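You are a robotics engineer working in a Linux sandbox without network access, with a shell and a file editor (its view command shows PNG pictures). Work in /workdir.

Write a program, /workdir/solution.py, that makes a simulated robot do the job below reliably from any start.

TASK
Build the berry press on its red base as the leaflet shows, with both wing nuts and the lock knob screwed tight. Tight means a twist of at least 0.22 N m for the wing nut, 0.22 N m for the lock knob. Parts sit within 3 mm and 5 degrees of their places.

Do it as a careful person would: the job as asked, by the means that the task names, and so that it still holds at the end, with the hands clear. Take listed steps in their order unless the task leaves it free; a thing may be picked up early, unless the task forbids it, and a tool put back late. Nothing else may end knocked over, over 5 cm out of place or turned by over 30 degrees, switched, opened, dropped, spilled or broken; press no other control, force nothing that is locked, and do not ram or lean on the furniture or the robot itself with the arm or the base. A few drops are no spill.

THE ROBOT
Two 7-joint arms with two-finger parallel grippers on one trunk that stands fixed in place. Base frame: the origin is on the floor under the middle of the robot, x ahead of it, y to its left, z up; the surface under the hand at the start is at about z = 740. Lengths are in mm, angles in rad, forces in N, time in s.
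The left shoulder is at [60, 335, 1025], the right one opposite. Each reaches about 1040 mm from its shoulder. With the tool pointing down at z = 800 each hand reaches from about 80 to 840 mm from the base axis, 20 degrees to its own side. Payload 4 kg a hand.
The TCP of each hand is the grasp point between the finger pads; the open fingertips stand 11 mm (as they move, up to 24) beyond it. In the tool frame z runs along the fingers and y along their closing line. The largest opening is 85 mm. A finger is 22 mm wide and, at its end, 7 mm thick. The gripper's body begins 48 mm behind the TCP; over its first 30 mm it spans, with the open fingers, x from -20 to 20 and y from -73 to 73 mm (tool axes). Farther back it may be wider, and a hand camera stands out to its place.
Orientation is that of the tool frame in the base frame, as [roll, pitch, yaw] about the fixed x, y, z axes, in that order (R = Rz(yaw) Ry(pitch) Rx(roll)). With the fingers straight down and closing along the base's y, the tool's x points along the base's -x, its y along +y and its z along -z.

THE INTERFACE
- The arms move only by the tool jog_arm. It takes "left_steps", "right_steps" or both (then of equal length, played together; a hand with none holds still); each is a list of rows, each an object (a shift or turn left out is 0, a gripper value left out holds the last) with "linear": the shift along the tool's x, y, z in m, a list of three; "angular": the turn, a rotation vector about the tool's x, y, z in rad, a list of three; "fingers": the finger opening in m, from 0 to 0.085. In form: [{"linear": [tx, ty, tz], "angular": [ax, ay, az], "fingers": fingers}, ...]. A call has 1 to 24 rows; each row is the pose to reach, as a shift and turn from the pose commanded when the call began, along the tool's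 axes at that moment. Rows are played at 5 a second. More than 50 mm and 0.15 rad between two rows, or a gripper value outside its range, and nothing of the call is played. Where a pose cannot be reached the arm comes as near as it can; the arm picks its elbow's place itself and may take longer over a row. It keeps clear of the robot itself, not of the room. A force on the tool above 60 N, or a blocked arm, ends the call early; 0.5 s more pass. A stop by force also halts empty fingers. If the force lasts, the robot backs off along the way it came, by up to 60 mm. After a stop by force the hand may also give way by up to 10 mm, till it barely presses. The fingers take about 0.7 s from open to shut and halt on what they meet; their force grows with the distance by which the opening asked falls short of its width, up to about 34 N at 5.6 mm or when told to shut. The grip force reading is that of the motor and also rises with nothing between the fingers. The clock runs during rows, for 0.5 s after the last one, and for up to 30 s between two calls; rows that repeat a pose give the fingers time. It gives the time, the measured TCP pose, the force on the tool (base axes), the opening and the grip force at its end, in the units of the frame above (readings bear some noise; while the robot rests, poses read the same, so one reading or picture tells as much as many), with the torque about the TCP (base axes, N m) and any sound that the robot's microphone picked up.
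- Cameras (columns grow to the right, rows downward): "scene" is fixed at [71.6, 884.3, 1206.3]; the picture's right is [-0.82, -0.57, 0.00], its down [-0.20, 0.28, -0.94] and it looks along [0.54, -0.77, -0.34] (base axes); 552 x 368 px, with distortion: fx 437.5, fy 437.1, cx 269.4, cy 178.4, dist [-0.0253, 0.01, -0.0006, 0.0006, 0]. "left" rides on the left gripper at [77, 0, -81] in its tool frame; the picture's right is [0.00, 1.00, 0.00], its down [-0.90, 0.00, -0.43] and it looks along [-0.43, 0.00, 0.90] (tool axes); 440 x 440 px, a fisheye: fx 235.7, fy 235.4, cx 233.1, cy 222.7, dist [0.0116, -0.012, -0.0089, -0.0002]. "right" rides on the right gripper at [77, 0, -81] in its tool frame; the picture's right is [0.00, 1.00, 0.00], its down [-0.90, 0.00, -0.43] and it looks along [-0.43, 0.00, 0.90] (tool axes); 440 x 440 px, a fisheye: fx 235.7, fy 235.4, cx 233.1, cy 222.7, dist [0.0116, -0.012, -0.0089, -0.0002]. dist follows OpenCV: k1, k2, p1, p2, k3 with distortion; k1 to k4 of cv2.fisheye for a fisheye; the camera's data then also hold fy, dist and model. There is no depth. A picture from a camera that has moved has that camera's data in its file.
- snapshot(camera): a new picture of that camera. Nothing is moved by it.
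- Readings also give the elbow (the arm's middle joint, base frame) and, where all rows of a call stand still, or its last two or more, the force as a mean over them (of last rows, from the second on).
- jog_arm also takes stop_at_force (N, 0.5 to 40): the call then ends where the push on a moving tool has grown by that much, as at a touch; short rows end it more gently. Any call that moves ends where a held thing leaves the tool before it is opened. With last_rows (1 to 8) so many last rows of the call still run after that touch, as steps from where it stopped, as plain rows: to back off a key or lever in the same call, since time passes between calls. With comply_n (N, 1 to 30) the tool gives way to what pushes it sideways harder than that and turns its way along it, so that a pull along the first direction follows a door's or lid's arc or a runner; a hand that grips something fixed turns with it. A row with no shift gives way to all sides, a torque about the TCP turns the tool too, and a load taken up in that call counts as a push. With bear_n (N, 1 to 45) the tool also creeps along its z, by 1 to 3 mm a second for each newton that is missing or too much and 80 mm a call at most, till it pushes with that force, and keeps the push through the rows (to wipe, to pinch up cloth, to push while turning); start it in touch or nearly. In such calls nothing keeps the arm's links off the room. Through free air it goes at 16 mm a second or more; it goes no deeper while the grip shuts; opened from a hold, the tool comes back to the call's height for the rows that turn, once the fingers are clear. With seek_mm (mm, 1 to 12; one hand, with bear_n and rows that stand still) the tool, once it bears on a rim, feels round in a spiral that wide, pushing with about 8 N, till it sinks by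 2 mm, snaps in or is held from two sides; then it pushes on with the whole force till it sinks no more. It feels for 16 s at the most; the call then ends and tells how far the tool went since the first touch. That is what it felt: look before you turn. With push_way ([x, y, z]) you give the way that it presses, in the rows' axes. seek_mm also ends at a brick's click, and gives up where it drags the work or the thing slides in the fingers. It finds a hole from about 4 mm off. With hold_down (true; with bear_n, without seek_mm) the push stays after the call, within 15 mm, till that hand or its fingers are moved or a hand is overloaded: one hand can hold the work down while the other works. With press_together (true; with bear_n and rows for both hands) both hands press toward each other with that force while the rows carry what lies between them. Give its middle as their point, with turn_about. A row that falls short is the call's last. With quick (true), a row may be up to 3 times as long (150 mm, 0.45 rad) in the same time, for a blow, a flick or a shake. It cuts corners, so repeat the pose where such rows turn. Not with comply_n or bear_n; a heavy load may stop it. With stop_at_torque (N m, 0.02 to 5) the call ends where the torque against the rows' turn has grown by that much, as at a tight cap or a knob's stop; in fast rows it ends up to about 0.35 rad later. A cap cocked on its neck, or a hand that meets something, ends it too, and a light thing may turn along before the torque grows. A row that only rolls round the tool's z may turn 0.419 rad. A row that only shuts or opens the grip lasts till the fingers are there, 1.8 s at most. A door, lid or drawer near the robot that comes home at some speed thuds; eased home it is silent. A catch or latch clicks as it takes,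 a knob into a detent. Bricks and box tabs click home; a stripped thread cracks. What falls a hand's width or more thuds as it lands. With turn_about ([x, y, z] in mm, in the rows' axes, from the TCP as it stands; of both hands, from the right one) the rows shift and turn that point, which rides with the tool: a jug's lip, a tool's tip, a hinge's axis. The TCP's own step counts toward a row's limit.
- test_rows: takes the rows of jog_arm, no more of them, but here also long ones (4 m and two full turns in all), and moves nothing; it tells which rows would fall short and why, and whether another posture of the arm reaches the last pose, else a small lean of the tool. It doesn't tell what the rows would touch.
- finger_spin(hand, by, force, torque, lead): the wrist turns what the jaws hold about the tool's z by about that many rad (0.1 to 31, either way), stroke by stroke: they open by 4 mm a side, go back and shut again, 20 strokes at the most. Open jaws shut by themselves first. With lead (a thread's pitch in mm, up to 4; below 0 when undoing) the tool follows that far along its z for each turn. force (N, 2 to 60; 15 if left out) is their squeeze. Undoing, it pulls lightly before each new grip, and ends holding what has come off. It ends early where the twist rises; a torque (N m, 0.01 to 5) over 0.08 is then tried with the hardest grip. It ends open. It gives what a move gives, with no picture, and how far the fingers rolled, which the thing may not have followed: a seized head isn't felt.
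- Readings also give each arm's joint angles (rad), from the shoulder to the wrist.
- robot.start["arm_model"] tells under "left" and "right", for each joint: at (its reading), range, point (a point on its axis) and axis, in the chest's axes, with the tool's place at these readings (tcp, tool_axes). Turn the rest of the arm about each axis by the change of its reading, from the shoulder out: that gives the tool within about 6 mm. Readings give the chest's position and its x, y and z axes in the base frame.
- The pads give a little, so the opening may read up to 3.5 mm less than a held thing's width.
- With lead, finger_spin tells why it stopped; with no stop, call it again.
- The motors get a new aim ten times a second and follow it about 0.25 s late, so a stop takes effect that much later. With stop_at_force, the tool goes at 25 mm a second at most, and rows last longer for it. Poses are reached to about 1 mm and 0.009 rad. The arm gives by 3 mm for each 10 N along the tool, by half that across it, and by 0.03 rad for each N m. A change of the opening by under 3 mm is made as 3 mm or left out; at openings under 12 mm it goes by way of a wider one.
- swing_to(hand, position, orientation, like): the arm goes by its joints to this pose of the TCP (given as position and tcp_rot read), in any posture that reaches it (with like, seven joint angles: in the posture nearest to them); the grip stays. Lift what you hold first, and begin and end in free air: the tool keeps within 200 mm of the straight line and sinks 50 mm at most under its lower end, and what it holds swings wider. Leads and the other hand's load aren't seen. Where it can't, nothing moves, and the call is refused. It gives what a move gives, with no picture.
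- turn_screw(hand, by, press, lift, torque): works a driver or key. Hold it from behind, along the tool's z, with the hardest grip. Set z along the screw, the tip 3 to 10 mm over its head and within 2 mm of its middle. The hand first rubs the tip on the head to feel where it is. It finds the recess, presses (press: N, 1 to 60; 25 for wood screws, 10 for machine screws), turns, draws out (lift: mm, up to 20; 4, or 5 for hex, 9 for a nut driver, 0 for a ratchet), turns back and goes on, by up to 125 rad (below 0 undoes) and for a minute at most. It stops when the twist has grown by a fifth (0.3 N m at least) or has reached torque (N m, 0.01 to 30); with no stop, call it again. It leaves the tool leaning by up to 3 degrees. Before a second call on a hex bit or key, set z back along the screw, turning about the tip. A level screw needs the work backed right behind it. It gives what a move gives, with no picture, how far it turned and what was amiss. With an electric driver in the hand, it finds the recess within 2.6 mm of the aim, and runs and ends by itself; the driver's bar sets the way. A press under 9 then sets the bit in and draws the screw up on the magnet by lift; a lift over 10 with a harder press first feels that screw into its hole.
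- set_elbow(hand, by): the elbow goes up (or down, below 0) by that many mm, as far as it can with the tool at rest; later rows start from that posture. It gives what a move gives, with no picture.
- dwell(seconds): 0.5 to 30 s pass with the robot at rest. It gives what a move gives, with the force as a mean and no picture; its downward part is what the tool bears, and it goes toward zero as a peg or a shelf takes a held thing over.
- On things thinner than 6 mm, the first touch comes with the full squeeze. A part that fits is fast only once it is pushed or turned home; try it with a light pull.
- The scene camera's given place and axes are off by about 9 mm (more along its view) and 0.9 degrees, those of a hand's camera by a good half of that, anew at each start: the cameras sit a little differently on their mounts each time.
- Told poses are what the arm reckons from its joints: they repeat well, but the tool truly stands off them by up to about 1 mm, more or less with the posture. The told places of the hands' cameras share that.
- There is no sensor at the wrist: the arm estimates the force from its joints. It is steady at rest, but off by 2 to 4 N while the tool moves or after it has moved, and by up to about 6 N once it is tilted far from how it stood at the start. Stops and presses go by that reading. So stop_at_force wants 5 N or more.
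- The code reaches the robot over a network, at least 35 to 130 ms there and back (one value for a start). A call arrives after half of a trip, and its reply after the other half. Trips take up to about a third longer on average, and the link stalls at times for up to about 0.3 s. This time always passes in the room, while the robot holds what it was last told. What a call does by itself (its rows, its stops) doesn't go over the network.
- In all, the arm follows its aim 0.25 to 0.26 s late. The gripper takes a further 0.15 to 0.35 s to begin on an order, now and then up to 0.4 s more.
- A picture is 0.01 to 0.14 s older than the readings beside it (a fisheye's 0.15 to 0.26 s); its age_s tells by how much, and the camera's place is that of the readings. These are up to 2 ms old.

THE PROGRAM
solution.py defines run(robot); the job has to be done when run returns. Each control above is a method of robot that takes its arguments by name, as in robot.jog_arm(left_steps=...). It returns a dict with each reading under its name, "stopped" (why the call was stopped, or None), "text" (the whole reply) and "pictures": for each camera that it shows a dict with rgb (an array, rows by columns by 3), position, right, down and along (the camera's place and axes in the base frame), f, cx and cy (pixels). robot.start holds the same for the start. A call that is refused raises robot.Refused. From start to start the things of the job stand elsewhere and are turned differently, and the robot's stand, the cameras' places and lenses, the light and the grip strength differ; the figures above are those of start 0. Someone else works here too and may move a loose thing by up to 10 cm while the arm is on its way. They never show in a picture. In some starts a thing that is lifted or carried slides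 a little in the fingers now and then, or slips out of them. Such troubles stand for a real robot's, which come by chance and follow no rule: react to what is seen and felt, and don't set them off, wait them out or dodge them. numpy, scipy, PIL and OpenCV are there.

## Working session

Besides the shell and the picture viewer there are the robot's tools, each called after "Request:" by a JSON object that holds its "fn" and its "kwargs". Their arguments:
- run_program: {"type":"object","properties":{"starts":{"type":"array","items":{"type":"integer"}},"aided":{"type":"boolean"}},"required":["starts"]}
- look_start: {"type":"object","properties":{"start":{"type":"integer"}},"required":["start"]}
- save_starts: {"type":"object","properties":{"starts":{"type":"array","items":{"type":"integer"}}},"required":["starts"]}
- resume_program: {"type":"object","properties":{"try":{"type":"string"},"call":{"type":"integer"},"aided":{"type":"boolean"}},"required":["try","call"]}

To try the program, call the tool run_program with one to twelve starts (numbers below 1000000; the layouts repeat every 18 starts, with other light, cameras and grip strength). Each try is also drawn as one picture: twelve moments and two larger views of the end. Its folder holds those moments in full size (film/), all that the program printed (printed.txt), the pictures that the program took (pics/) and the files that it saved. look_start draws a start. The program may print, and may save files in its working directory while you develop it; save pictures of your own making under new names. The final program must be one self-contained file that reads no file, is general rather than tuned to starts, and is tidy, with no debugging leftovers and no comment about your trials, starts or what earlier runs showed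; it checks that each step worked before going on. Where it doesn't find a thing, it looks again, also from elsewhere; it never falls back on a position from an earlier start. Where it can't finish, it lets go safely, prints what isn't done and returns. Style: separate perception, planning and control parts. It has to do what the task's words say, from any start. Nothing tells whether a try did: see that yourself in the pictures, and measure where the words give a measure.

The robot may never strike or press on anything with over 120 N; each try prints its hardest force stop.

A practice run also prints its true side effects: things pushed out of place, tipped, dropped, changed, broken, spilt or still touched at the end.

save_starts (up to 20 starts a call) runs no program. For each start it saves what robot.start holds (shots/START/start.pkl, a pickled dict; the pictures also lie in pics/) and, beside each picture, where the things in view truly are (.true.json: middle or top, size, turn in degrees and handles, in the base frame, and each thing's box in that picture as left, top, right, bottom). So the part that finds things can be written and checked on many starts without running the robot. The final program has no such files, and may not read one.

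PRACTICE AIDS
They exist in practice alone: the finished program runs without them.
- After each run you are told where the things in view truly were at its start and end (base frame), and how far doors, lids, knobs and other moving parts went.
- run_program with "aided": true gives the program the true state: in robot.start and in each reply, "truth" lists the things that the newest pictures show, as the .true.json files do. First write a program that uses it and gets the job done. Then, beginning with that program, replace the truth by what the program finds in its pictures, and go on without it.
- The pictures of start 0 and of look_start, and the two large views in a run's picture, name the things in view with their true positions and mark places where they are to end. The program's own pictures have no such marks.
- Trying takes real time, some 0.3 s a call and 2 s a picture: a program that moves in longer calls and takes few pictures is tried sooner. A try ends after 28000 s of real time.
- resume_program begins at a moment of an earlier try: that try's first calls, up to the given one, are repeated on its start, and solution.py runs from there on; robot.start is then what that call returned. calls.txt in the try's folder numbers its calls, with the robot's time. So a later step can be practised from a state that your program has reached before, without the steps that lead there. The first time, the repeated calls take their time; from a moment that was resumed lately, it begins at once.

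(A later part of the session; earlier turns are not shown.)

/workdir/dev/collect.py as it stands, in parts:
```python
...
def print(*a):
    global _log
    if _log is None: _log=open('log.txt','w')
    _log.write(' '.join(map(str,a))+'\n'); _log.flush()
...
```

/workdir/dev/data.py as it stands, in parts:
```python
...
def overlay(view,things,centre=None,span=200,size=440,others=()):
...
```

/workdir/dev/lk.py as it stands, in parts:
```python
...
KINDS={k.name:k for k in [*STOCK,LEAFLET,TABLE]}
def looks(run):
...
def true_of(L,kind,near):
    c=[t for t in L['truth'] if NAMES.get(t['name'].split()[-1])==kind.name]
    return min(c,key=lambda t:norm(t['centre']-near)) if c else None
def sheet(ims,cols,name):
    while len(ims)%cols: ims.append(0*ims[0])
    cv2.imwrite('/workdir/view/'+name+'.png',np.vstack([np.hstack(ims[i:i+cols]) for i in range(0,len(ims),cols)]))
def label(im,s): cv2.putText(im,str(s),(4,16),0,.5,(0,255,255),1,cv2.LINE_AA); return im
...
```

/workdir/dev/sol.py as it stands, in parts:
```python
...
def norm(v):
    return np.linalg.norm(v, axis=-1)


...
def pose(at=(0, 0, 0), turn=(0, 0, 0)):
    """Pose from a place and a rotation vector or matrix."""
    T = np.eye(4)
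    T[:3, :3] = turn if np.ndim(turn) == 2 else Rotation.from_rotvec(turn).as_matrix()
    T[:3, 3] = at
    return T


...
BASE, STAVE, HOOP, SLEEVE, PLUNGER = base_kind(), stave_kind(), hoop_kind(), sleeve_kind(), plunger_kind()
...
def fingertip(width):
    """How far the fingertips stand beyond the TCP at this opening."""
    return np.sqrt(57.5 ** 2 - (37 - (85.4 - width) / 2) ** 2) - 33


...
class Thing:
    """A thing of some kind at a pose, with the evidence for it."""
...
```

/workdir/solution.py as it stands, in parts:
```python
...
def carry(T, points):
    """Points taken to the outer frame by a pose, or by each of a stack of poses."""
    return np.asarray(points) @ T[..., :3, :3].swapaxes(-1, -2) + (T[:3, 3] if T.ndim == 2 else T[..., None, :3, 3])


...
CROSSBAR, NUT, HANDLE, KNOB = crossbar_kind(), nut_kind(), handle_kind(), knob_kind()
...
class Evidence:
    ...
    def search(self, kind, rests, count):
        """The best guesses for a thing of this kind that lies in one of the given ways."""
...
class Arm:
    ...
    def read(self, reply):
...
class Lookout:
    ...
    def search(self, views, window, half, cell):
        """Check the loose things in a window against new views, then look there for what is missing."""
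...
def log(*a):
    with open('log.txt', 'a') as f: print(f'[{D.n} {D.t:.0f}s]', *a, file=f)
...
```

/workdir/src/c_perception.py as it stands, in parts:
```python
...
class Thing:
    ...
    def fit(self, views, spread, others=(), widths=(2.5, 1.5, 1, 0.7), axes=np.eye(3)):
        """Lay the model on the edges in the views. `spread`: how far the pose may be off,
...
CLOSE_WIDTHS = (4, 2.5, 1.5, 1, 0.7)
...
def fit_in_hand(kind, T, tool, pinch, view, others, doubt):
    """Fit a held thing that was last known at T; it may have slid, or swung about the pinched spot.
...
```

View /workdir/view/a.png

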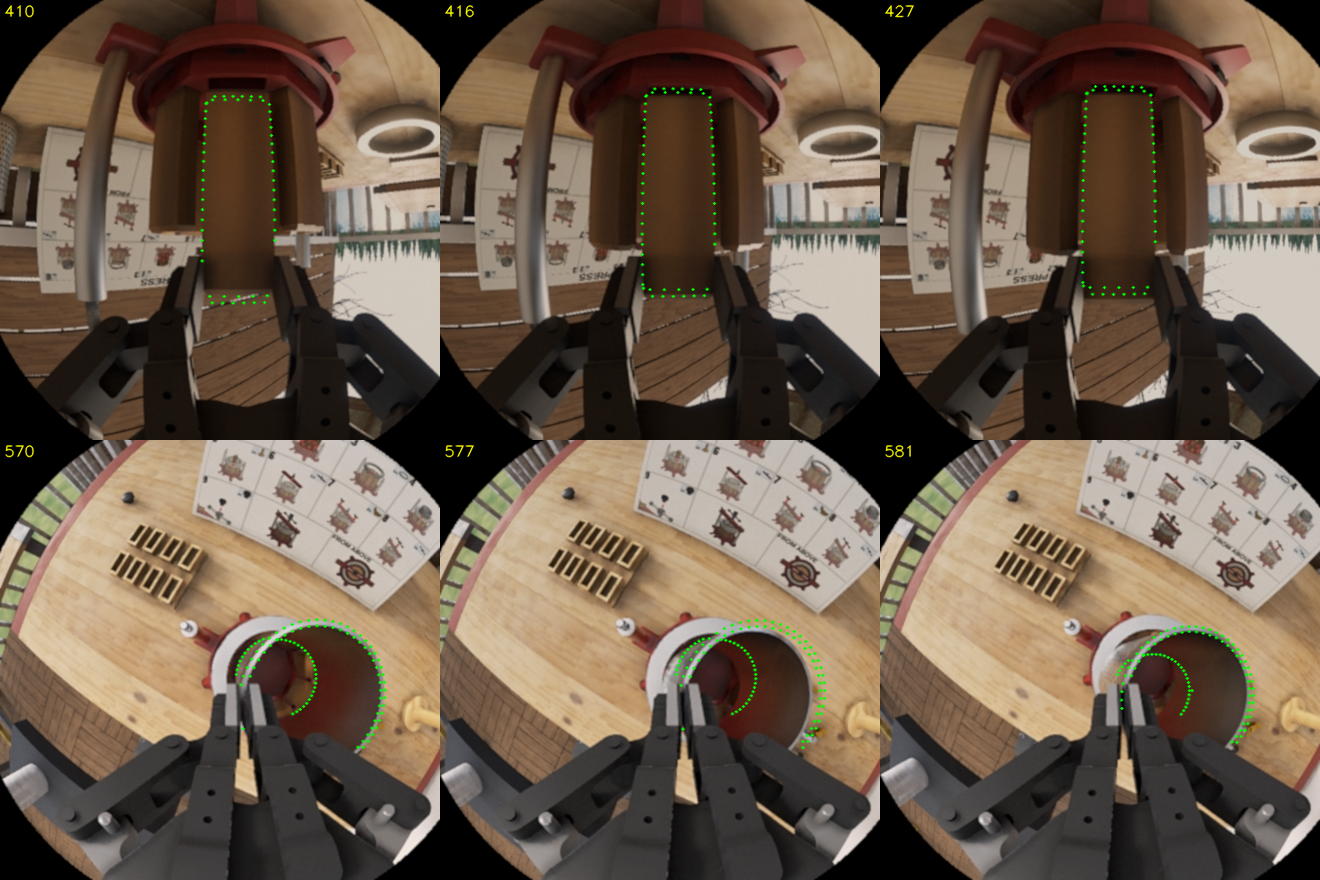

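```bash
cd /workdir/dev; cat > v7.py <<'E'
from lk import *
run=sys.argv[1]; calls=list(map(int,sys.argv[2:]))
for L in looks(run):
    if L['call'] in calls:
        B=[t for t in L['things'] if t.kind is BASE][0]; c=B.pose[:2,3]
        print('call',L['call'],'base',c, 'held', L['load'] and Thing(KINDS[L['load'][0]],L['tool']@L['load'][1]).middle)
        for t in L['truth']:
            d=np.array(t['centre'])[:2]-c
            if norm(d)<90 and 'base' not in t['name']: print('  ',t['name'],np.round(t['centre'],1),'r %.1f ang %.0f'%(norm(d),np.degrees(np.arctan2(d[1],d[0]))),'tilt',t['tilt'],'yaw',t['yaw'])
print(L['truth'][0])
E
python3 v7.py 014_start3009 406 410 416 570 577
```

```text
call 406 base [624.82 -29.96] held [584.23 -70.51 964.96]
   oak stave [585.  10. 837.] r 56.4 ang 135 tilt 0 yaw -45.0
   oak stave [625.  27. 837.] r 57.0 ang 90 tilt 180 yaw -90.0
   oak stave [585. -71. 965.] r 57.2 ang -134 tilt 0 yaw 45.0
   oak stave [625. -87. 837.] r 57.0 ang -90 tilt 180 yaw 90.0
   oak stave [665. -70. 837.] r 56.7 ang -45 tilt 180 yaw 135.0
   oak stave [682. -30. 837.] r 57.2 ang -0 tilt 0 yaw 0.0
   oak stave [568. -30. 837.] r 56.8 ang -180 tilt 0 yaw 0.0
call 410 base [624.82 -29.96] held [583.87 -69.43 874.51]
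   oak stave [585.  10. 837.] r 56.4 ang 135 tilt 0 yaw -45.0
   oak stave [625.  27. 837.] r 57.0 ang 90 tilt 180 yaw -90.0
   oak stave [584. -71. 870.] r 57.9 ang -135 tilt 0 yaw 45.0
   oak stave [625. -87. 837.] r 57.0 ang -90 tilt 180 yaw 90.0
   oak stave [665. -70. 837.] r 56.7 ang -45 tilt 180 yaw 135.0
   oak stave [682. -30. 837.] r 57.2 ang -0 tilt 0 yaw 0.0
   oak stave [568. -30. 837.] r 56.8 ang -180 tilt 0 yaw 0.0
call 416 base [624.28 -28.79] held [584.93 -70.08 859.97]
   oak stave [585.  10. 837.] r 55.2 ang 135 tilt 0 yaw -45.0
   oak stave [625.  27. 837.] r 55.8 ang 89 tilt 180 yaw -90.0
   oak stave [586. -70. 861.] r 56.2 ang -133 tilt 3 yaw 46.0
   oak stave [625. -87. 837.] r 58.2 ang -89 tilt 180 yaw 90.0
   oak stave [665. -70. 837.] r 57.9 ang -45 tilt 180 yaw 135.0
   oak stave [682. -30. 837.] r 57.7 ang -1 tilt 0 yaw 0.0
   oak stave [568. -30. 837.] r 56.3 ang -179 tilt 0 yaw 0.0
call 570 base [624.52 -30.5 ] held [625.43 -31.39 975.  ]
   oak stave [585.  10. 837.] r 56.6 ang 134 tilt 0 yaw -45.0
   oak stave [585. -70. 837.] r 55.9 ang -135 tilt 180 yaw 45.0
   oak stave [625.  27. 837.] r 57.5 ang 90 tilt 180 yaw -90.0
   oak stave [665.  10. 837.] r 57.3 ang 45 tilt 0 yaw 45.0
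   oak stave [625. -87. 837.] r 56.5 ang -90 tilt 180 yaw 90.0
   oak stave [665. -70. 837.] r 56.6 ang -44 tilt 180 yaw 135.0
   oak stave [682. -30. 837.] r 57.5 ang 1 tilt 0 yaw 0.0
   oak stave [568. -30. 837.] r 56.5 ang 179 tilt 0 yaw 0.0
   basket hoop [624. -30. 886.] r 0.7 ang 136 tilt 0 yaw 45.0
   sieve sleeve [626. -31. 976.] r 1.6 ang -19 tilt 0 yaw -152.0
call 577 base [624.5  -29.92] held [627.18 -31.42 958.54]
   oak stave [583.  11. 837.] r 58.3 ang 135 tilt 2 yaw -45.0
   oak stave [585. -70. 837.] r 56.3 ang -135 tilt 180 yaw 45.0
   oak stave [625.  27. 838.] r 56.9 ang 89 tilt 180 yaw -91.0
   oak stave [665.   9. 838.] r 56.2 ang 44 tilt 1 yaw 45.0
   oak stave [625. -87. 838.] r 57.1 ang -89 tilt 179 yaw 90.0
   oak stave [664. -70. 838.] r 56.3 ang -45 tilt 178 yaw 135.0
   oak stave [680. -30. 838.] r 55.5 ang -0 tilt 2 yaw 0.0
   oak stave [566. -30. 838.] r 58.5 ang -180 tilt 3 yaw 0.0
   basket hoop [620. -29. 887.] r 4.6 ang 168 tilt 0 yaw 45.0
   sieve sleeve [619. -28. 952.] r 5.8 ang 161 tilt 7 yaw -154.0
{'name': 'berry press base', 'centre': [613.0, -30.0, 849.0], 'size': [244.0, 197.0, 218.0], 'yaw': -90.0, 'tilt': 0, 'foot_top_z': [740.0, 958.0]}
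```

```bash
cd /workdir; grep -h TWIST runs/014_*/log.txt | awk '{print $4,$5}' | sort | uniq -c; grep -l finger_spin runs/*/calls.txt
```

```text
      4 ('left', 0,
      7 ('left', 12,
      1 ('left', 15,
      1 ('left', 21,
      2 ('left', 3,
      1 ('left', 6,
      2 ('left', 9,
      5 ('right', 0,
      6 ('right', 12,
      5 ('right', 3,
      1 ('right', 6,
      2 ('right', 9,
runs/007_start144/calls.txt
runs/008_start216/calls.txt
runs/008_start234/calls.txt
runs/008_start270/calls.txt
```

```bash
cd /workdir; cat dev/x2.py; ls -d runs/012*; for d in runs/012*; do echo $d; tail -25 $d/log.txt | cut -c1-200; done | head -70; for d in runs/008_start216 runs/008_start270; do grep -i -A2 "spin\|rolled" $d/log.txt $d/printed.txt | cut -c1-420 | head -8; done
```

```text
def side_views(job, c, dist=150):
    for az in (2.4, 4.0):
        for slant in (1.35, 1.2, 1.0, 0.8):
            sides = np.array([[np.sin(slant) * np.cos(a), np.sin(slant) * np.sin(a), np.cos(slant)] for a in az + np.array([0, .4, -.4, .8, -.8])])
            way = job.room.vantage(job.arms, c + dist * sides, -sides, np.zeros(5))
            if way:
                try:
                    job.crew.travel(way.arm, way.tool, way.posture, fingers=85); way.arm.look(); log('SIDE', c, slant); break
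                except Mishap: pass
def extra(): return [l[:260] for l in D.reply['text'].splitlines() if not l.startswith(('left', 'right', 'chest', 'time_s'))]
_ins = Job.insert
def insert(s, arm, home, release, radius):
    if arm.load.kind is not KNOB: return _ins(s, arm, home, release, radius)
    load = arm.load
    view = arm.look(); s.check_load(arm, view); goal = s.measure_press(arm, view, KNOB) @ home
    tool_at = lambda h: shifted(goal, Z * h) @ inverse(load.held)
    def say(w): arm.rest(); log('  K', w, 'foot-goal', (arm.carried.pose - goal)[:3, 3], 'F', arm.force, 'M', arm.moment.round(2).tolist(), 'w', arm.width)
    def pull():
        here = arm.pose; r = arm.go(shifted(here, 6 * Z), 1.5, stop_at_force=8); say(f'pull free={r}')
        arm.go(shifted(arm.pose, -Z * (arm.pose - here)[2, 3]), 1.5, stop_at_force=10); say('back'); return not r
    arm.go(tool_at(9), 8); say('hover')
    r = arm.go(tool_at(-6), 1.5, stop_at_force=8); say(f'down free={r}')
    arm.seek(4); log('  K seek', arm.stopped, extra()); say('seek')
    arm.look()
    pull()
    c = arm.carried.pose[:3, 3]
    for k in range(3):
        path = [turned(arm.pose, -Z * a, c) for a in np.linspace(0, .5, 5)]
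        if s.room.follows(arm, arm.posture, path) is None: log('  K no turn'); break
        arm.play(path[1:]); say('turned')
        if pull(): break
    arm.look()
    return True
Job.insert = insert
def plan(job):
    PARTS[:] = [CROSSBAR, HANDLE, KNOB]
    _cs = Job.check_seated
    Job.check_seated = lambda s, arm, t: (fit_on_seat(KNOB, t.pose, [arm.look()], s.room.without(t)), side_views(s, t.middle)) if t.kind is KNOB else _cs(s, arm, t)
    job.build()
    side_views(job, job.the(KNOB).middle)
runs/012_start1007
runs/012_start1009
runs/012_start1013
runs/012_start1007
[1207 1486s]   tight M 0.29 F [-0.4  1.4  1.1] w 30.1 roll 0.36 []
[1209 1488s]   tight M 0.17 F [ 2.2 -0.2  0.2] w 30.1 roll 0.32 []
[1211 1490s]   tight M 0.13 F [0.5 0.5 0.5] w 29.4 roll 0.27 []
[1213 1492s]   tight M 0.17 F [ 1.5  0.3 -0.4] w 29.4 roll 0.21 []
[1215 1494s]   tight M 0.34 F [-0.5 -1.   0.7] w 29.4 roll 0.17 []
[1217 1496s]   tight M 0.31 F [2.2 0.9 0.1] w 29.4 roll 0.12 []
[1226 1508s]   stroke 39 M -0.31 F [ 0.4 -1.9  0.2] w 29.4 roll 0.79 None
[1228 1509s]   tight M 0.18 F [ 0.2 -0.7  1.1] w 29.4 roll 0.76 []
[1230 1511s]   tight M 0.13 F [ 0.6 -0.4  0.1] w 29.4 roll 0.71 []
[1232 1513s]   tight M 0.21 F [ 1.1 -0.7  1. ] w 30.1 roll 0.65 []
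[1234 1515s]   tight M 0.12 F [1.3 0.6 1.8] w 29.4 roll 0.60 []
[1236 1517s]   tight M 0.08 F [ 2.1 -1.8  0.5] w 29.4 roll 0.55 []
[1238 1519s]   tight M 0.20 F [2.5 0.1 1.2] w 29.4 roll 0.51 []
[1240 1520s]   tight M 0.22 F [ 1.  -0.8  1.6] w 29.4 roll 0.46 []
[1242 1522s]   tight M 0.29 F [-1.4  2.6  1.4] w 29.4 roll 0.41 []
[1244 1524s]   tight M 0.33 F [3.  1.3 0. ] w 30.1 roll 0.36 []
[1246 1526s]   tight M 0.25 F [ 1.5 -1.1  0.7] w 30.1 roll 0.31 []
[1248 1528s]   tight M 0.19 F [ 1.1 -1.6  1.4] w 29.4 roll 0.25 []
[1250 1530s]   tight M 0.05 F [ 0.9 -2.  -1.3] w 29.4 roll 0.21 []
[1252 1532s]   tight M 0.11 F [-0.9 -1.   1.1] w 29.4 roll 0.16 []
[1254 1534s]   tight M 0.32 F [-0.3 -1.5  1.3] w 29.4 roll 0.11 []
[1260 1539s] STATE lock knob cpu 37
[1264 1546s] SIDE [ 539.8  -11.9 1016.2] 1.35
[1268 1549s] SIDE [ 539.8  -11.9 1016.2] 1.35
[1268 1549s] END cpu 37
runs/012_start1009
[1016 1289s]   tight M 0.25 F [-0.5 -0.7  0.9] w 29.9 roll 0.12 []
[1018 1291s]   tight M 0.16 F [ 1.1 -2.4  2. ] w 29.6 roll 0.07 []
[1020 1293s]   tight M 0.23 F [ 0.3 -1.   1.7] w 29.6 roll 0.02 []
[1022 1295s]   tight M 0.23 F [-0.7 -2.2  0.6] w 29.6 roll -0.02 []
[1024 1297s]   tight M 0.22 F [ 0.4 -1.1  0.1] w 29.6 roll -0.08 []
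[1026 1299s]   tight M 0.22 F [ 0.2 -0.1  1.5] w 29.6 roll -0.12 []
[1035 1309s]   stroke 39 M -0.18 F [ 2.9 -0.4  1.7] w 29.6 roll 0.82 None
[1037 1311s]   tight M 0.34 F [1.5 0.3 1.4] w 29.6 roll 0.79 []
[1039 1313s]   tight M 0.18 F [-0.6  0.3  0.5] w 29.9 roll 0.74 []
[1041 1315s]   tight M 0.17 F [ 0.7 -1.2  1. ] w 29.6 roll 0.69 []
[1043 1317s]   tight M 0.25 F [-0.3 -1.8  1.3] w 29.6 roll 0.64 []
[1045 1319s]   tight M 0.29 F [ 2.2 -1.3  1.3] w 29.6 roll 0.59 []
[1047 1321s]   tight M 0.28 F [ 0.4 -0.6  0.4] w 29.6 roll 0.54 []
[1049 1324s]   tight M 0.22 F [-2.8 -0.6  1.2] w 29.6 roll 0.49 []
[1051 1325s]   tight M 0.14 F [-2.1 -1.3  2.9] w 29.6 roll 0.44 []
[1053 1327s]   tight M 0.19 F [-0.1 -3.3  0.9] w 29.6 roll 0.38 []
[1055 1329s]   tight M 0.22 F [ 0.1 -1.5  2.1] w 29.6 roll 0.34 []
[1057 1331s]   tight M 0.18 F [ 1.2 -1.3  0.4] w 29.6 roll 0.29 []
[1059 1333s]   tight M 0.32 F [ 0.1 -1.7  0.6] w 29.6 roll 0.24 []
[1061 1335s]   tight M 0.26 F [ 0.3 -1.6  1. ] w 29.6 roll 0.19 []
[1063 1337s]   tight M 0.28 F [ 0.7 -3.8 -0.1] w 29.6 roll 0.14 []
[1069 1343s] STATE lock knob cpu 40
[1073 1349s] SIDE [ 628.6   12.8 1016.2] 1.35
[1078 1359s] SIDE [ 628.6   12.8 1016.2] 1.35
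[1078 1359s] END cpu 41
runs/012_start1013
[713 917s]   tight M 0.39 F [-2.1  2.   1.9] w 29.6 roll 0.43 []
[715 919s]   tight M 0.38 F [0.6 1.3 0.7] w 29.6 roll 0.38 []
[717 921s]   tight M 0.31 F [-3.1 -0.2  0.8] w 30.0 roll 0.33 []
[719 924s]   tight M 0.28 F [-2.3  0.9  1.3] w 30.0 roll 0.27 []
[721 925s]   tight M 0.28 F [-1.5  1.4  0.7] w 29.6 roll 0.23 []
[723 927s]   tight M 0.30 F [-1.7  2.   1.2] w 29.6 roll 0.18 []
[732 938s]   stroke 30 M -0.31 F [2.5 0.3 1.6] w 29.6 roll 0.86 None
[734 940s]   tight M 0.24 F [ 3.5 -0.5  1.7] w 29.6 roll 0.83 []
[736 942s]   tight M 0.37 F [ 0.8 -1.1  2.4] w 29.6 roll 0.78 []
[738 943s]   tight M 0.36 F [ 0. -1.  2.] w 29.6 roll 0.74 []
[740 945s]   tight M 0.29 F [-1.3  0.   0.3] w 29.6 roll 0.69 []
[742 947s]   tight M 0.39 F [-1.8 -0.2  1.1] w 29.6 roll 0.63 []
[744 949s]   tight M 0.32 F [-2.7 -1.2 -0.2] w 30.0 roll 0.59 []
[746 950s]   tight M 0.30 F [ 0.3  1.6 -0.6] w 29.6 roll 0.53 []
[748 952s]   tight M 0.45 F [-0.6 -0.8  0.8] w 29.6 roll 0.48 []
[750 954s]   tight M 0.29 F [-2.1  1.6  0. ] w 29.6 roll 0.44 []
[752 956s]   tight M 0.32 F [-2.2 -0.3  0.8] w 29.6 roll 0.39 []
runs/008_start216/log.txt:spin t 118.2 p [635.6 -92.2 938.7] cmd [635.6 -92.2 938.7] F [0.4, -0.5, 1.4] M [0.11, 0.14, 0.03] w 0.0 19.1 stop the jaws are shut, and hold nothing {'fingers rolled': 0.0, 'strokes': 0}
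runs/008_start216/log.txt-   truth {'name': 'wing nut', 'centre': [736.0, -117.0, 749.0], 'yaw': -68.0, 'tilt': 90, 'foot_top_z': [733.0, 765.0]}
runs/008_start216/log.txt:spin t 121.4 p [635.6 -92.2 938.7] cmd [635.6 -92.2 938.7] F [0.3, -0.5, 1.4] M [0.11, 0.13, 0.03] w 0.0 19.2 stop the jaws are shut, and hold nothing {'fingers rolled': 0.0, 'strokes': 0}
runs/008_start216/log.txt-   truth {'name': 'wing nut', 'centre': [736.0, -117.0, 749.0], 'yaw': -68.0, 'tilt': 90, 'foot_top_z': [733.0, 765.0]}
runs/008_start216/log.txt:spin t 124.7 p [635.6 -92.2 938.7] cmd [635.6 -92.2 938.7] F [0.3, -0.6, 1.3] M [0.11, 0.11, 0.02] w 0.0 19.3 stop the jaws are shut, and hold nothing {'fingers rolled': 0.0, 'strokes': 0}
runs/008_start216/log.txt-   truth {'name': 'wing nut', 'centre': [736.0, -117.0, 749.0], 'yaw': -68.0, 'tilt': 90, 'foot_top_z': [733.0, 765.0]}
runs/008_start216/log.txt:spin t 128.0 p [635.6 -92.2 938.7] cmd [635.6 -92.2 938.7] F [0.3, -0.5, 1.4] M [0.09, 0.11, 0.03] w 0.0 19.1 stop the jaws are shut, and hold nothing {'fingers rolled': 0.0, 'strokes': 0}
runs/008_start216/log.txt-   truth {'name': 'wing nut', 'centre': [736.0, -117.0, 749.0], 'yaw': -68.0, 'tilt': 90, 'foot_top_z': [733.0, 765.0]}
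runs/008_start270/log.txt:spin t 179.5 p [ 629.2   12.6 1042. ] cmd [ 629.2   12.6 1042. ] F [-0.4, -1.5, 0.0] M [0.29, -0.04, 0.0] w 44.0 0.0 stop None {'fingers rolled': 12.497, 'strokes': 5}
runs/008_start270/log.txt:spin t 239.9 p [ 629.9   12.2 1040.3] cmd [ 629.9   12.2 1040.3] F [0.6, -1.4, 0.7] M [0.36, 0.1, -0.08] w 44.5 0.1 stop None {'fingers rolled': 12.497, 'strokes': 5}
runs/008_start270/log.txt:spin t 302.4 p [ 630.3   11.6 1041.3] cmd [ 630.3   11.6 1041.3] F [0.9, -2.5, -0.7] M [0.48, 0.16, 0.07] w 44.5 0.0 stop None {'fingers rolled': 12.497, 'strokes': 5}
runs/008_start270/log.txt:spin t 330.2 p [ 629.4   11.6 1042. ] cmd [ 629.4   11.6 1042. ] F [-0.2, -1.7, 1.1] M [0.35, -0.09, 0.04] w 44.0 0.1 stop the twist at the wrist rose to the torque asked for {'fingers rolled': 2.635, 'strokes': 3}
```

```bash
cd /workdir; cat > dev/k2.py <<'E'
import re,glob,sys,numpy as np
g=lambda l,k:np.array([float(x) for x in re.split(r'[ ,]+',re.search(k+r'\[([^\]]*)\]',l).group(1).strip())])
for d in sorted(glob.glob(f'/workdir/runs/{sys.argv[1]}_*')):
    L=open(d+'/calls.log').read().splitlines(); A=[]
    for i,l in enumerate(L):
        if "'stop_at_torque': 1.2" in l:
            A.append((g(l,'M')[2],g(L[i+1],'M')[2],float(re.search(r'w[0-9.]+/([0-9.]+)',l).group(1))))
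    if not A: continue
    A=np.array(A); n=3
    print(d[-4:],'grip %.1f'%A[:,2].mean(),'loose loaded %.2f+-%.2f open %.2f | tight loaded'%(A[-10:-4,0].mean(),A[-10:-4,0].std(),A[-10:-4,1].mean()),A[-n:,0],'open',A[-n:,1],'net %.2f'%((A[-n:,0]-A[-n:,1]).mean()-(A[:-5,0]-A[:-5,1]).mean()))
E
python3 dev/k2.py 014; python3 dev/k2.py 013; for s in 1007 1009 1013; do python3 - <<E
import re,numpy as np
L=open('/workdir/runs/012_start$s/log.txt').read().splitlines()
print($s,[l.split('stroke')[1].split(' F')[0] for l in L if 'stroke' in l][-42::3]); print('  tight',np.mean([float(re.search(r'M (\S+)',l).group(1)) for l in L if 'tight M' in l][-60:]))
C=[l for l in open('/workdir/runs/012_start$s/calls.log') if ' w29.' in l]; print(C[-1][-60:])
E
done; grep -n "tight M" -B12 -A6 runs/012_start1007/solution.py | tail -32
```

```text
3006 grip 28.9 loose loaded -0.02+-0.07 open -0.01 | tight loaded [0.3  0.33 0.34] open [-0.05  0.02  0.06] net 0.30
3007 grip 42.8 loose loaded -0.07+-0.06 open -0.12 | tight loaded [0.13 0.21 0.22] open [-0.13 -0.04 -0.33] net 0.34
3008 grip 31.8 loose loaded 0.20+-0.03 open 0.17 | tight loaded [0.68 0.56 0.6 ] open [0.15 0.12 0.1 ] net 0.47
3009 grip 21.8 loose loaded -0.25+-0.06 open -0.29 | tight loaded [-0.26 -0.09  0.06] open [-0.48 -0.44 -0.6 ] net 0.38
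3010 grip 32.8 loose loaded -0.03+-0.03 open -0.05 | tight loaded [0.2  0.39 0.25] open [-0.11  0.02 -0.13] net 0.33
3011 grip 38.8 loose loaded -0.04+-0.08 open -0.09 | tight loaded [0.52 0.42 0.36] open [ 0.06 -0.09 -0.16] net 0.46
3013 grip 24.7 loose loaded -0.17+-0.07 open -0.19 | tight loaded [-0.06  0.12  0.07] open [-0.29 -0.16 -0.22] net 0.24
3014 grip 38.8 loose loaded 0.21+-0.05 open 0.18 | tight loaded [0.6  0.46 0.52] open [0.05 0.1  0.22] net 0.37
3015 grip 27.8 loose loaded 0.04+-0.16 open -0.04 | tight loaded [0.23 0.12 0.2 ] open [-0.09 -0.1  -0.1 ] net 0.26
3017 grip 26.8 loose loaded 0.04+-0.06 open 0.01 | tight loaded [0.3  0.35 0.23] open [ 0.08  0.01 -0.03] net 0.26
rt13 grip 28.8 loose loaded 0.18+-0.07 open 0.15 | tight loaded [0.53 0.52 0.64] open [0.31 0.05 0.23] net 0.34
1007 [' 0 M -0.17', ' 3 M -0.04', ' 6 M -0.11', ' 9 M -0.18', ' 12 M -0.21', ' 15 M -0.07', ' 18 M 0.04', ' 21 M -0.30', ' 24 M -0.26', ' 27 M -0.43', ' 30 M -0.13', ' 33 M -0.23', ' 36 M -0.51', ' 39 M -0.31']
  tight 0.2008333333333333
[ 0.2 -2.3  1.5] M[0.21, -0.13, 0.34] w29.4/32.8 q7 -0.016 

1009 [' 0 M 0.07', ' 3 M 0.03', ' 6 M 0.09', ' 9 M 0.07', ' 12 M 0.09', ' 15 M 0.06', ' 18 M 0.10', ' 21 M -0.07', ' 24 M -0.21', ' 27 M 0.40', ' 30 M -0.05', ' 33 M -0.19', ' 36 M -0.34', ' 39 M -0.18']
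  tight 0.24166666666666664
[ 0.6 -3.7  0. ] M[0.13, -0.22, 0.34] w29.6/24.2 q7 -0.284 

1013 [' 0 M 0.00', ' 3 M -0.24', ' 6 M -0.02', ' 9 M 0.05', ' 12 M -0.12', ' 15 M -0.10', ' 18 M -0.03', ' 21 M -0.18', ' 24 M -0.28', ' 27 M -0.16', ' 30 M -0.31']
  tight 0.35033333333333333
[-1.7  2.9  1. ] M[-0.08, -0.26, 0.48] w29.6/35.8 q7 0.119 

2135-            log(f'  stroke {stroke} M {arm.moment @ tool[:3, 2]:.2f} F {arm.force} w {arm.width} roll {turn_between(tool, arm.pose) @ tool[:3, 2]:.2f} {arm.stopped}')
2136-            if done:
2137-                for _ in range(14):
2138-                    arm.roll(0.05)
2139-                    arm.rest()
2140:                    log(f'  tight M {arm.moment @ tool[:3, 2]:.2f} F {arm.force} w {arm.width} roll {turn_between(tool, arm.pose) @ tool[:3, 2]:.2f} {[l for l in D.reply["text"].splitlines() if "ound" in l]}')
2141-            arm.roll(-0.3)
2142-            arm.go(backed(arm.pose, 36))
2143-            arm.look()
2144-            log('  nut', vs(nut))
2145-            if done:
2146-                break
--
2165-            raise Mishap('the fingers do not get round the lock knob')
2166-        for stroke in range(40):
2167-            arm.play(stepped([arm.pose, *sweep(tool, [0, -window])], STEP, TURN))
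2168-            arm.grip(0)
2169-            done = not arm.play(sweep(tool, np.linspace(-window, window, 16)[1:]), stop_at_torque=0.38)
2170-            arm.rest()
2171-            log(f'  stroke {stroke} M {arm.moment[2]:.2f} F {arm.force} w {arm.width} roll {turn_between(tool, arm.pose)[2]:.2f} {arm.stopped}')
2172-            if done and arm.width < 20:
2173-                break
2174-            for _ in range(14 * done):
2175-                arm.play(sweep(arm.pose, [0.05]))
2176-                arm.rest()
2177:                log(f'  tight M {arm.moment[2]:.2f} F {arm.force} w {arm.width} roll {turn_between(tool, arm.pose)[2]:.2f} {[l for l in D.reply["text"].splitlines() if "ound" in l]}')
2178-            firm = abs(arm.moment[2]) > 0.45
2179-            arm.grip(opening)
2180-            arm.look()
2181-            if done and firm:
2182-                break
2183-        arm.go(tool)
```

```bash
cd /workdir/dev; python3 - <<'E'
from lk import *
for run in ('012_start1009','014_start3009','014_start3006'):
    Ls=looks(run)
    print(run,[(L['call'],[ (t['yaw'],t['centre'][2]) for t in L['truth'] if 'knob' in t['name']][0], round(norm(L['view'].eye-[t['centre'] for t in L['truth'] if 'knob' in t['name']][0]))) for L in Ls if any('knob' in t['name'] for t in L['truth'])][-14:])
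Ls=looks('012_start1009')[-2:]+looks('014_start3009')[-4:]
ims=[]
for L in Ls:
    k=[t for t in L['things'] if t.kind is KNOB]
    c=k[0].middle if k else carry(L['tool']@L['load'][1],KNOB.middle)
    im=overlay(L['view'],[],c,70); ims.append(label((255*(im/255)**.55).astype(np.uint8),L['call']))
sheet(ims,3,'a')
E
grep -B2 -A3 "finger_spin" /workdir/runs/008_start270/solution.py | head -30; grep spin /workdir/runs/008_start270/log.txt | cut -c1-250 | tail -3
```

```text
012_start1009 []
014_start3009 []
014_start3006 []
    a=x.A[side]
    for k in range(n):
        r=x.robot.finger_spin(hand=side,by=12.5,lead=1.25,torque=.35); sync(a,r); x.say(side,'spin'); x.snap(side,'spun'); x.tr(name,q)
def e0(x): bar_on(x); q=nut_over(x,True); spins(x,'right','nut',q)
def e1(x): bar_on(x); q=nut_over(x,False); spins(x,'right','nut',q)
def strokes(x,side,name,q,w,n,torques):
spin t 239.9 p [ 629.9   12.2 1040.3] cmd [ 629.9   12.2 1040.3] F [0.6, -1.4, 0.7] M [0.36, 0.1, -0.08] w 44.5 0.1 stop None {'fingers rolled': 12.497, 'strokes': 5}
spin t 302.4 p [ 630.3   11.6 1041.3] cmd [ 630.3   11.6 1041.3] F [0.9, -2.5, -0.7] M [0.48, 0.16, 0.07] w 44.5 0.0 stop None {'fingers rolled': 12.497, 'strokes': 5}
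spin t 330.2 p [ 629.4   11.6 1042. ] cmd [ 629.4   11.6 1042. ] F [-0.2, -1.7, 1.1] M [0.35, -0.09, 0.04] w 44.0 0.1 stop the twist at the wrist rose to the torque asked for {'fingers rolled': 2.635, 'strokes': 3}
```

View /workdir/view/a.png

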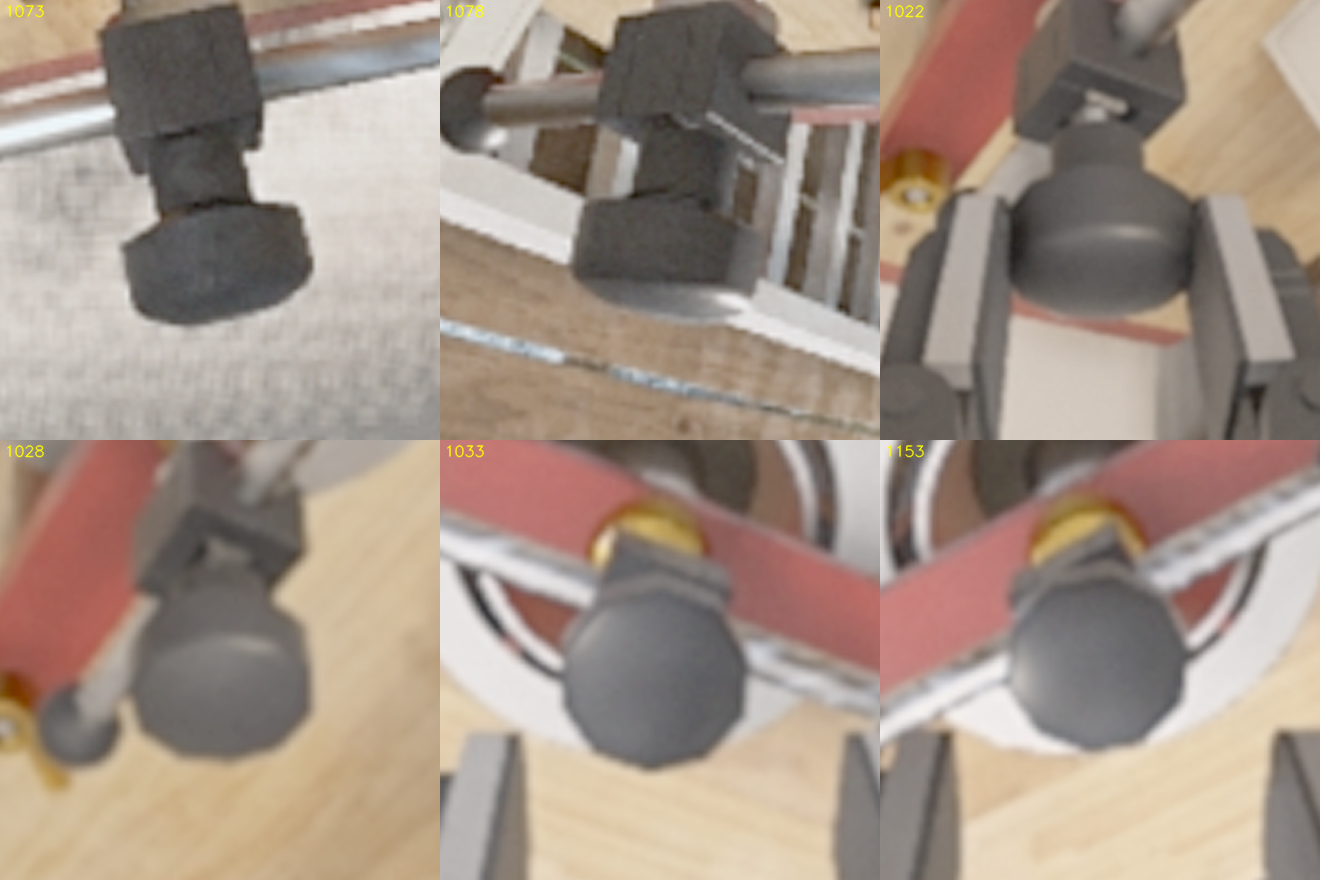

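```bash
cd /workdir/dev; cat > v8.py <<'E'
from lk import *
run=sys.argv[1]; calls=list(map(int,sys.argv[2:])); ims=[]
Ls=looks(run)
for k,L in enumerate(Ls):
    if L['call'] in calls:
        kind=KINDS[L['load'][0]]; T=L['tool']@L['load'][1]
        pinch=carry(L['tool'],Z*(fingertip(L['load'][2])-7))
        t=fit_in_hand(kind,T,L['tool'],pinch,L['view'],L['things'],.4)
        s=Thing(kind,T).fit([L['view']],.4*np.array([1,.6,1,.008,.008,.008]),L['things'],CLOSE_WIDTHS[2:],L['tool'][:3,:3])
        print(L['call'],'steady',s.support,s.shown,'best',t.support,t.shown,t.middle-s.middle,'true',true_of(L,kind,t.middle)['centre'],s.middle)
        ims+=[label(overlay(L['view'],[s],others=L['things']),f"{L['call']} steady"),label(overlay(L['view'],[t],others=L['things']),'best')]
sheet(ims,2,'a')
E
python3 v8.py 014_start3017 228 244; awk '/^class Thing/,/^class Flat/' ../src/c_perception.py
```

```text
228 steady 0.810728445108548 0.6666666666666666 best 0.810728445108548 0.6666666666666666 [0. 0. 0.] true [691.0, -147.0, 871.0] [ 690.95 -131.81  874.82]
244 steady 0.6721557484269822 0.5454545454545454 best 0.7966486896457077 0.6666666666666666 [ 1.11 18.63  8.36] true [690.0, -147.0, 849.0] [ 689.71 -145.98  850.13]
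class Thing:
    """A thing of some kind at a pose, with the evidence for it."""

    def __init__(self, kind, T):
        self.kind, self.pose = kind, T
        self.support = self.colour = self.shown = 0.0
        self.views = []

    @property
    def middle(self):
        return carry(self.pose, self.kind.middle)

    @property
    def score(self):
        return self.support * (0.3 + 0.7 * self.colour) * min(1, 0.6 + self.shown)

    def hides(self, points, eye):
        hidden = np.zeros(len(points), bool)
        ray = points - eye
        share = np.clip(ray @ (self.middle - eye) / (ray ** 2).sum(1), 0, 1)
        near = norm(eye + share[:, None] * ray - self.middle) < self.kind.radius
        if near.any():
            back = inverse(self.pose)
            hidden[near] = self.kind.shape.hides(carry(back, points[near]), carry(back, eye))
        return hidden

    def gap(self, points, radii=0.0, cap=1.0):
        """Free room between balls and the thing, at most `cap`."""
        gaps = np.full(len(points), float(cap))
        radii = np.broadcast_to(radii, len(points))
        away = points - self.middle
        near = np.nonzero(np.einsum('ij,ij->i', away, away) < (self.kind.radius + radii + cap) ** 2)[0]
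        if len(near):
            gaps[near] = self.kind.shape.gap(carry(inverse(self.pose), points[near]), radii[near], cap)
        return gaps

    def lines_in(self, view, others):
        """The thing's lines that the view shows, in the thing's frame."""
        eye = carry(inverse(self.pose), view.eye)
        points, tangents = self.kind.shape.outline(eye)
        keep = (norm(np.cross(tangents, unit(points - eye))) > 0.25) & ~self.kind.shape.hides(points, eye)
        whole = keep.sum()
        keep[keep] = view.sees(carry(self.pose, points[keep]), others)
        return points[keep], tangents[keep], keep.sum() / max(whole, 1)

    def fit(self, views, spread, others=(), widths=(2.5, 1.5, 1, 0.7), axes=np.eye(3)):
        """Lay the model on the edges in the views. `spread`: how far the pose may be off,
        in mm along and rad about the axes."""
        first, middle = self.pose, self.middle
        both = np.kron(np.eye(2), axes)
        prior = both @ np.diag(1 / np.square(spread)) @ both.T
        for turn, width in enumerate(widths):
            if turn in (0, len(widths) - 2):
                shown = [(view, *self.lines_in(view, others)[:2]) for view in views]
            rows = []
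            for view, points, tangents in shown:
                if len(points) > 2:
                    points = carry(self.pose, points)
                    normal, *edges = view.edges_near(points, tangents @ self.pose[:3, :3].T, np.ceil(3 * width))
                    slopes = view.slopes(points, normal)
                    rows.append((np.hstack([slopes, np.cross(points - self.middle, slopes)]), *edges))
            if not rows:
                break
            pull = np.r_[middle - self.middle, turn_between(self.pose, first)]
            step, certainty = settle_on_edges(*(np.vstack(part) for part in zip(*rows)), width, prior, pull)
            self.pose = shifted(turned(self.pose, step[3:], self.middle), step[:3])
            self.doubt = np.sqrt(np.diag(np.linalg.inv(certainty)))
        return self.judge(views, others)

    def judge(self, views, others=()):
        """Measure how much of the model lies on edges, and how well the colour suits."""
        support, colour, self.shown = [], [], 0.0
        for view in views:
            points, tangents, share = self.lines_in(view, others)
            if len(points) < 3:
                continue
            self.shown += share / len(views)
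            _, offsets, weights = view.edges_near(carry(self.pose, points), tangents @ self.pose[:3, :3].T, 2)
            support.append((weights * np.exp(-0.5 * (offsets / 0.8) ** 2)).max(1))
            core = carry(self.pose, self.kind.core)
            core = core[view.sees(core, others)]
            if len(core) and self.kind.tint:
                colour.append(tint_of(self.kind.tint, view.colours(view.project(core))))
        self.support = np.concatenate(support).mean() if support else 0.0
        self.colour = np.concatenate(colour).mean() if colour else float(self.kind.tint is None)
        return self


class Flat:
```

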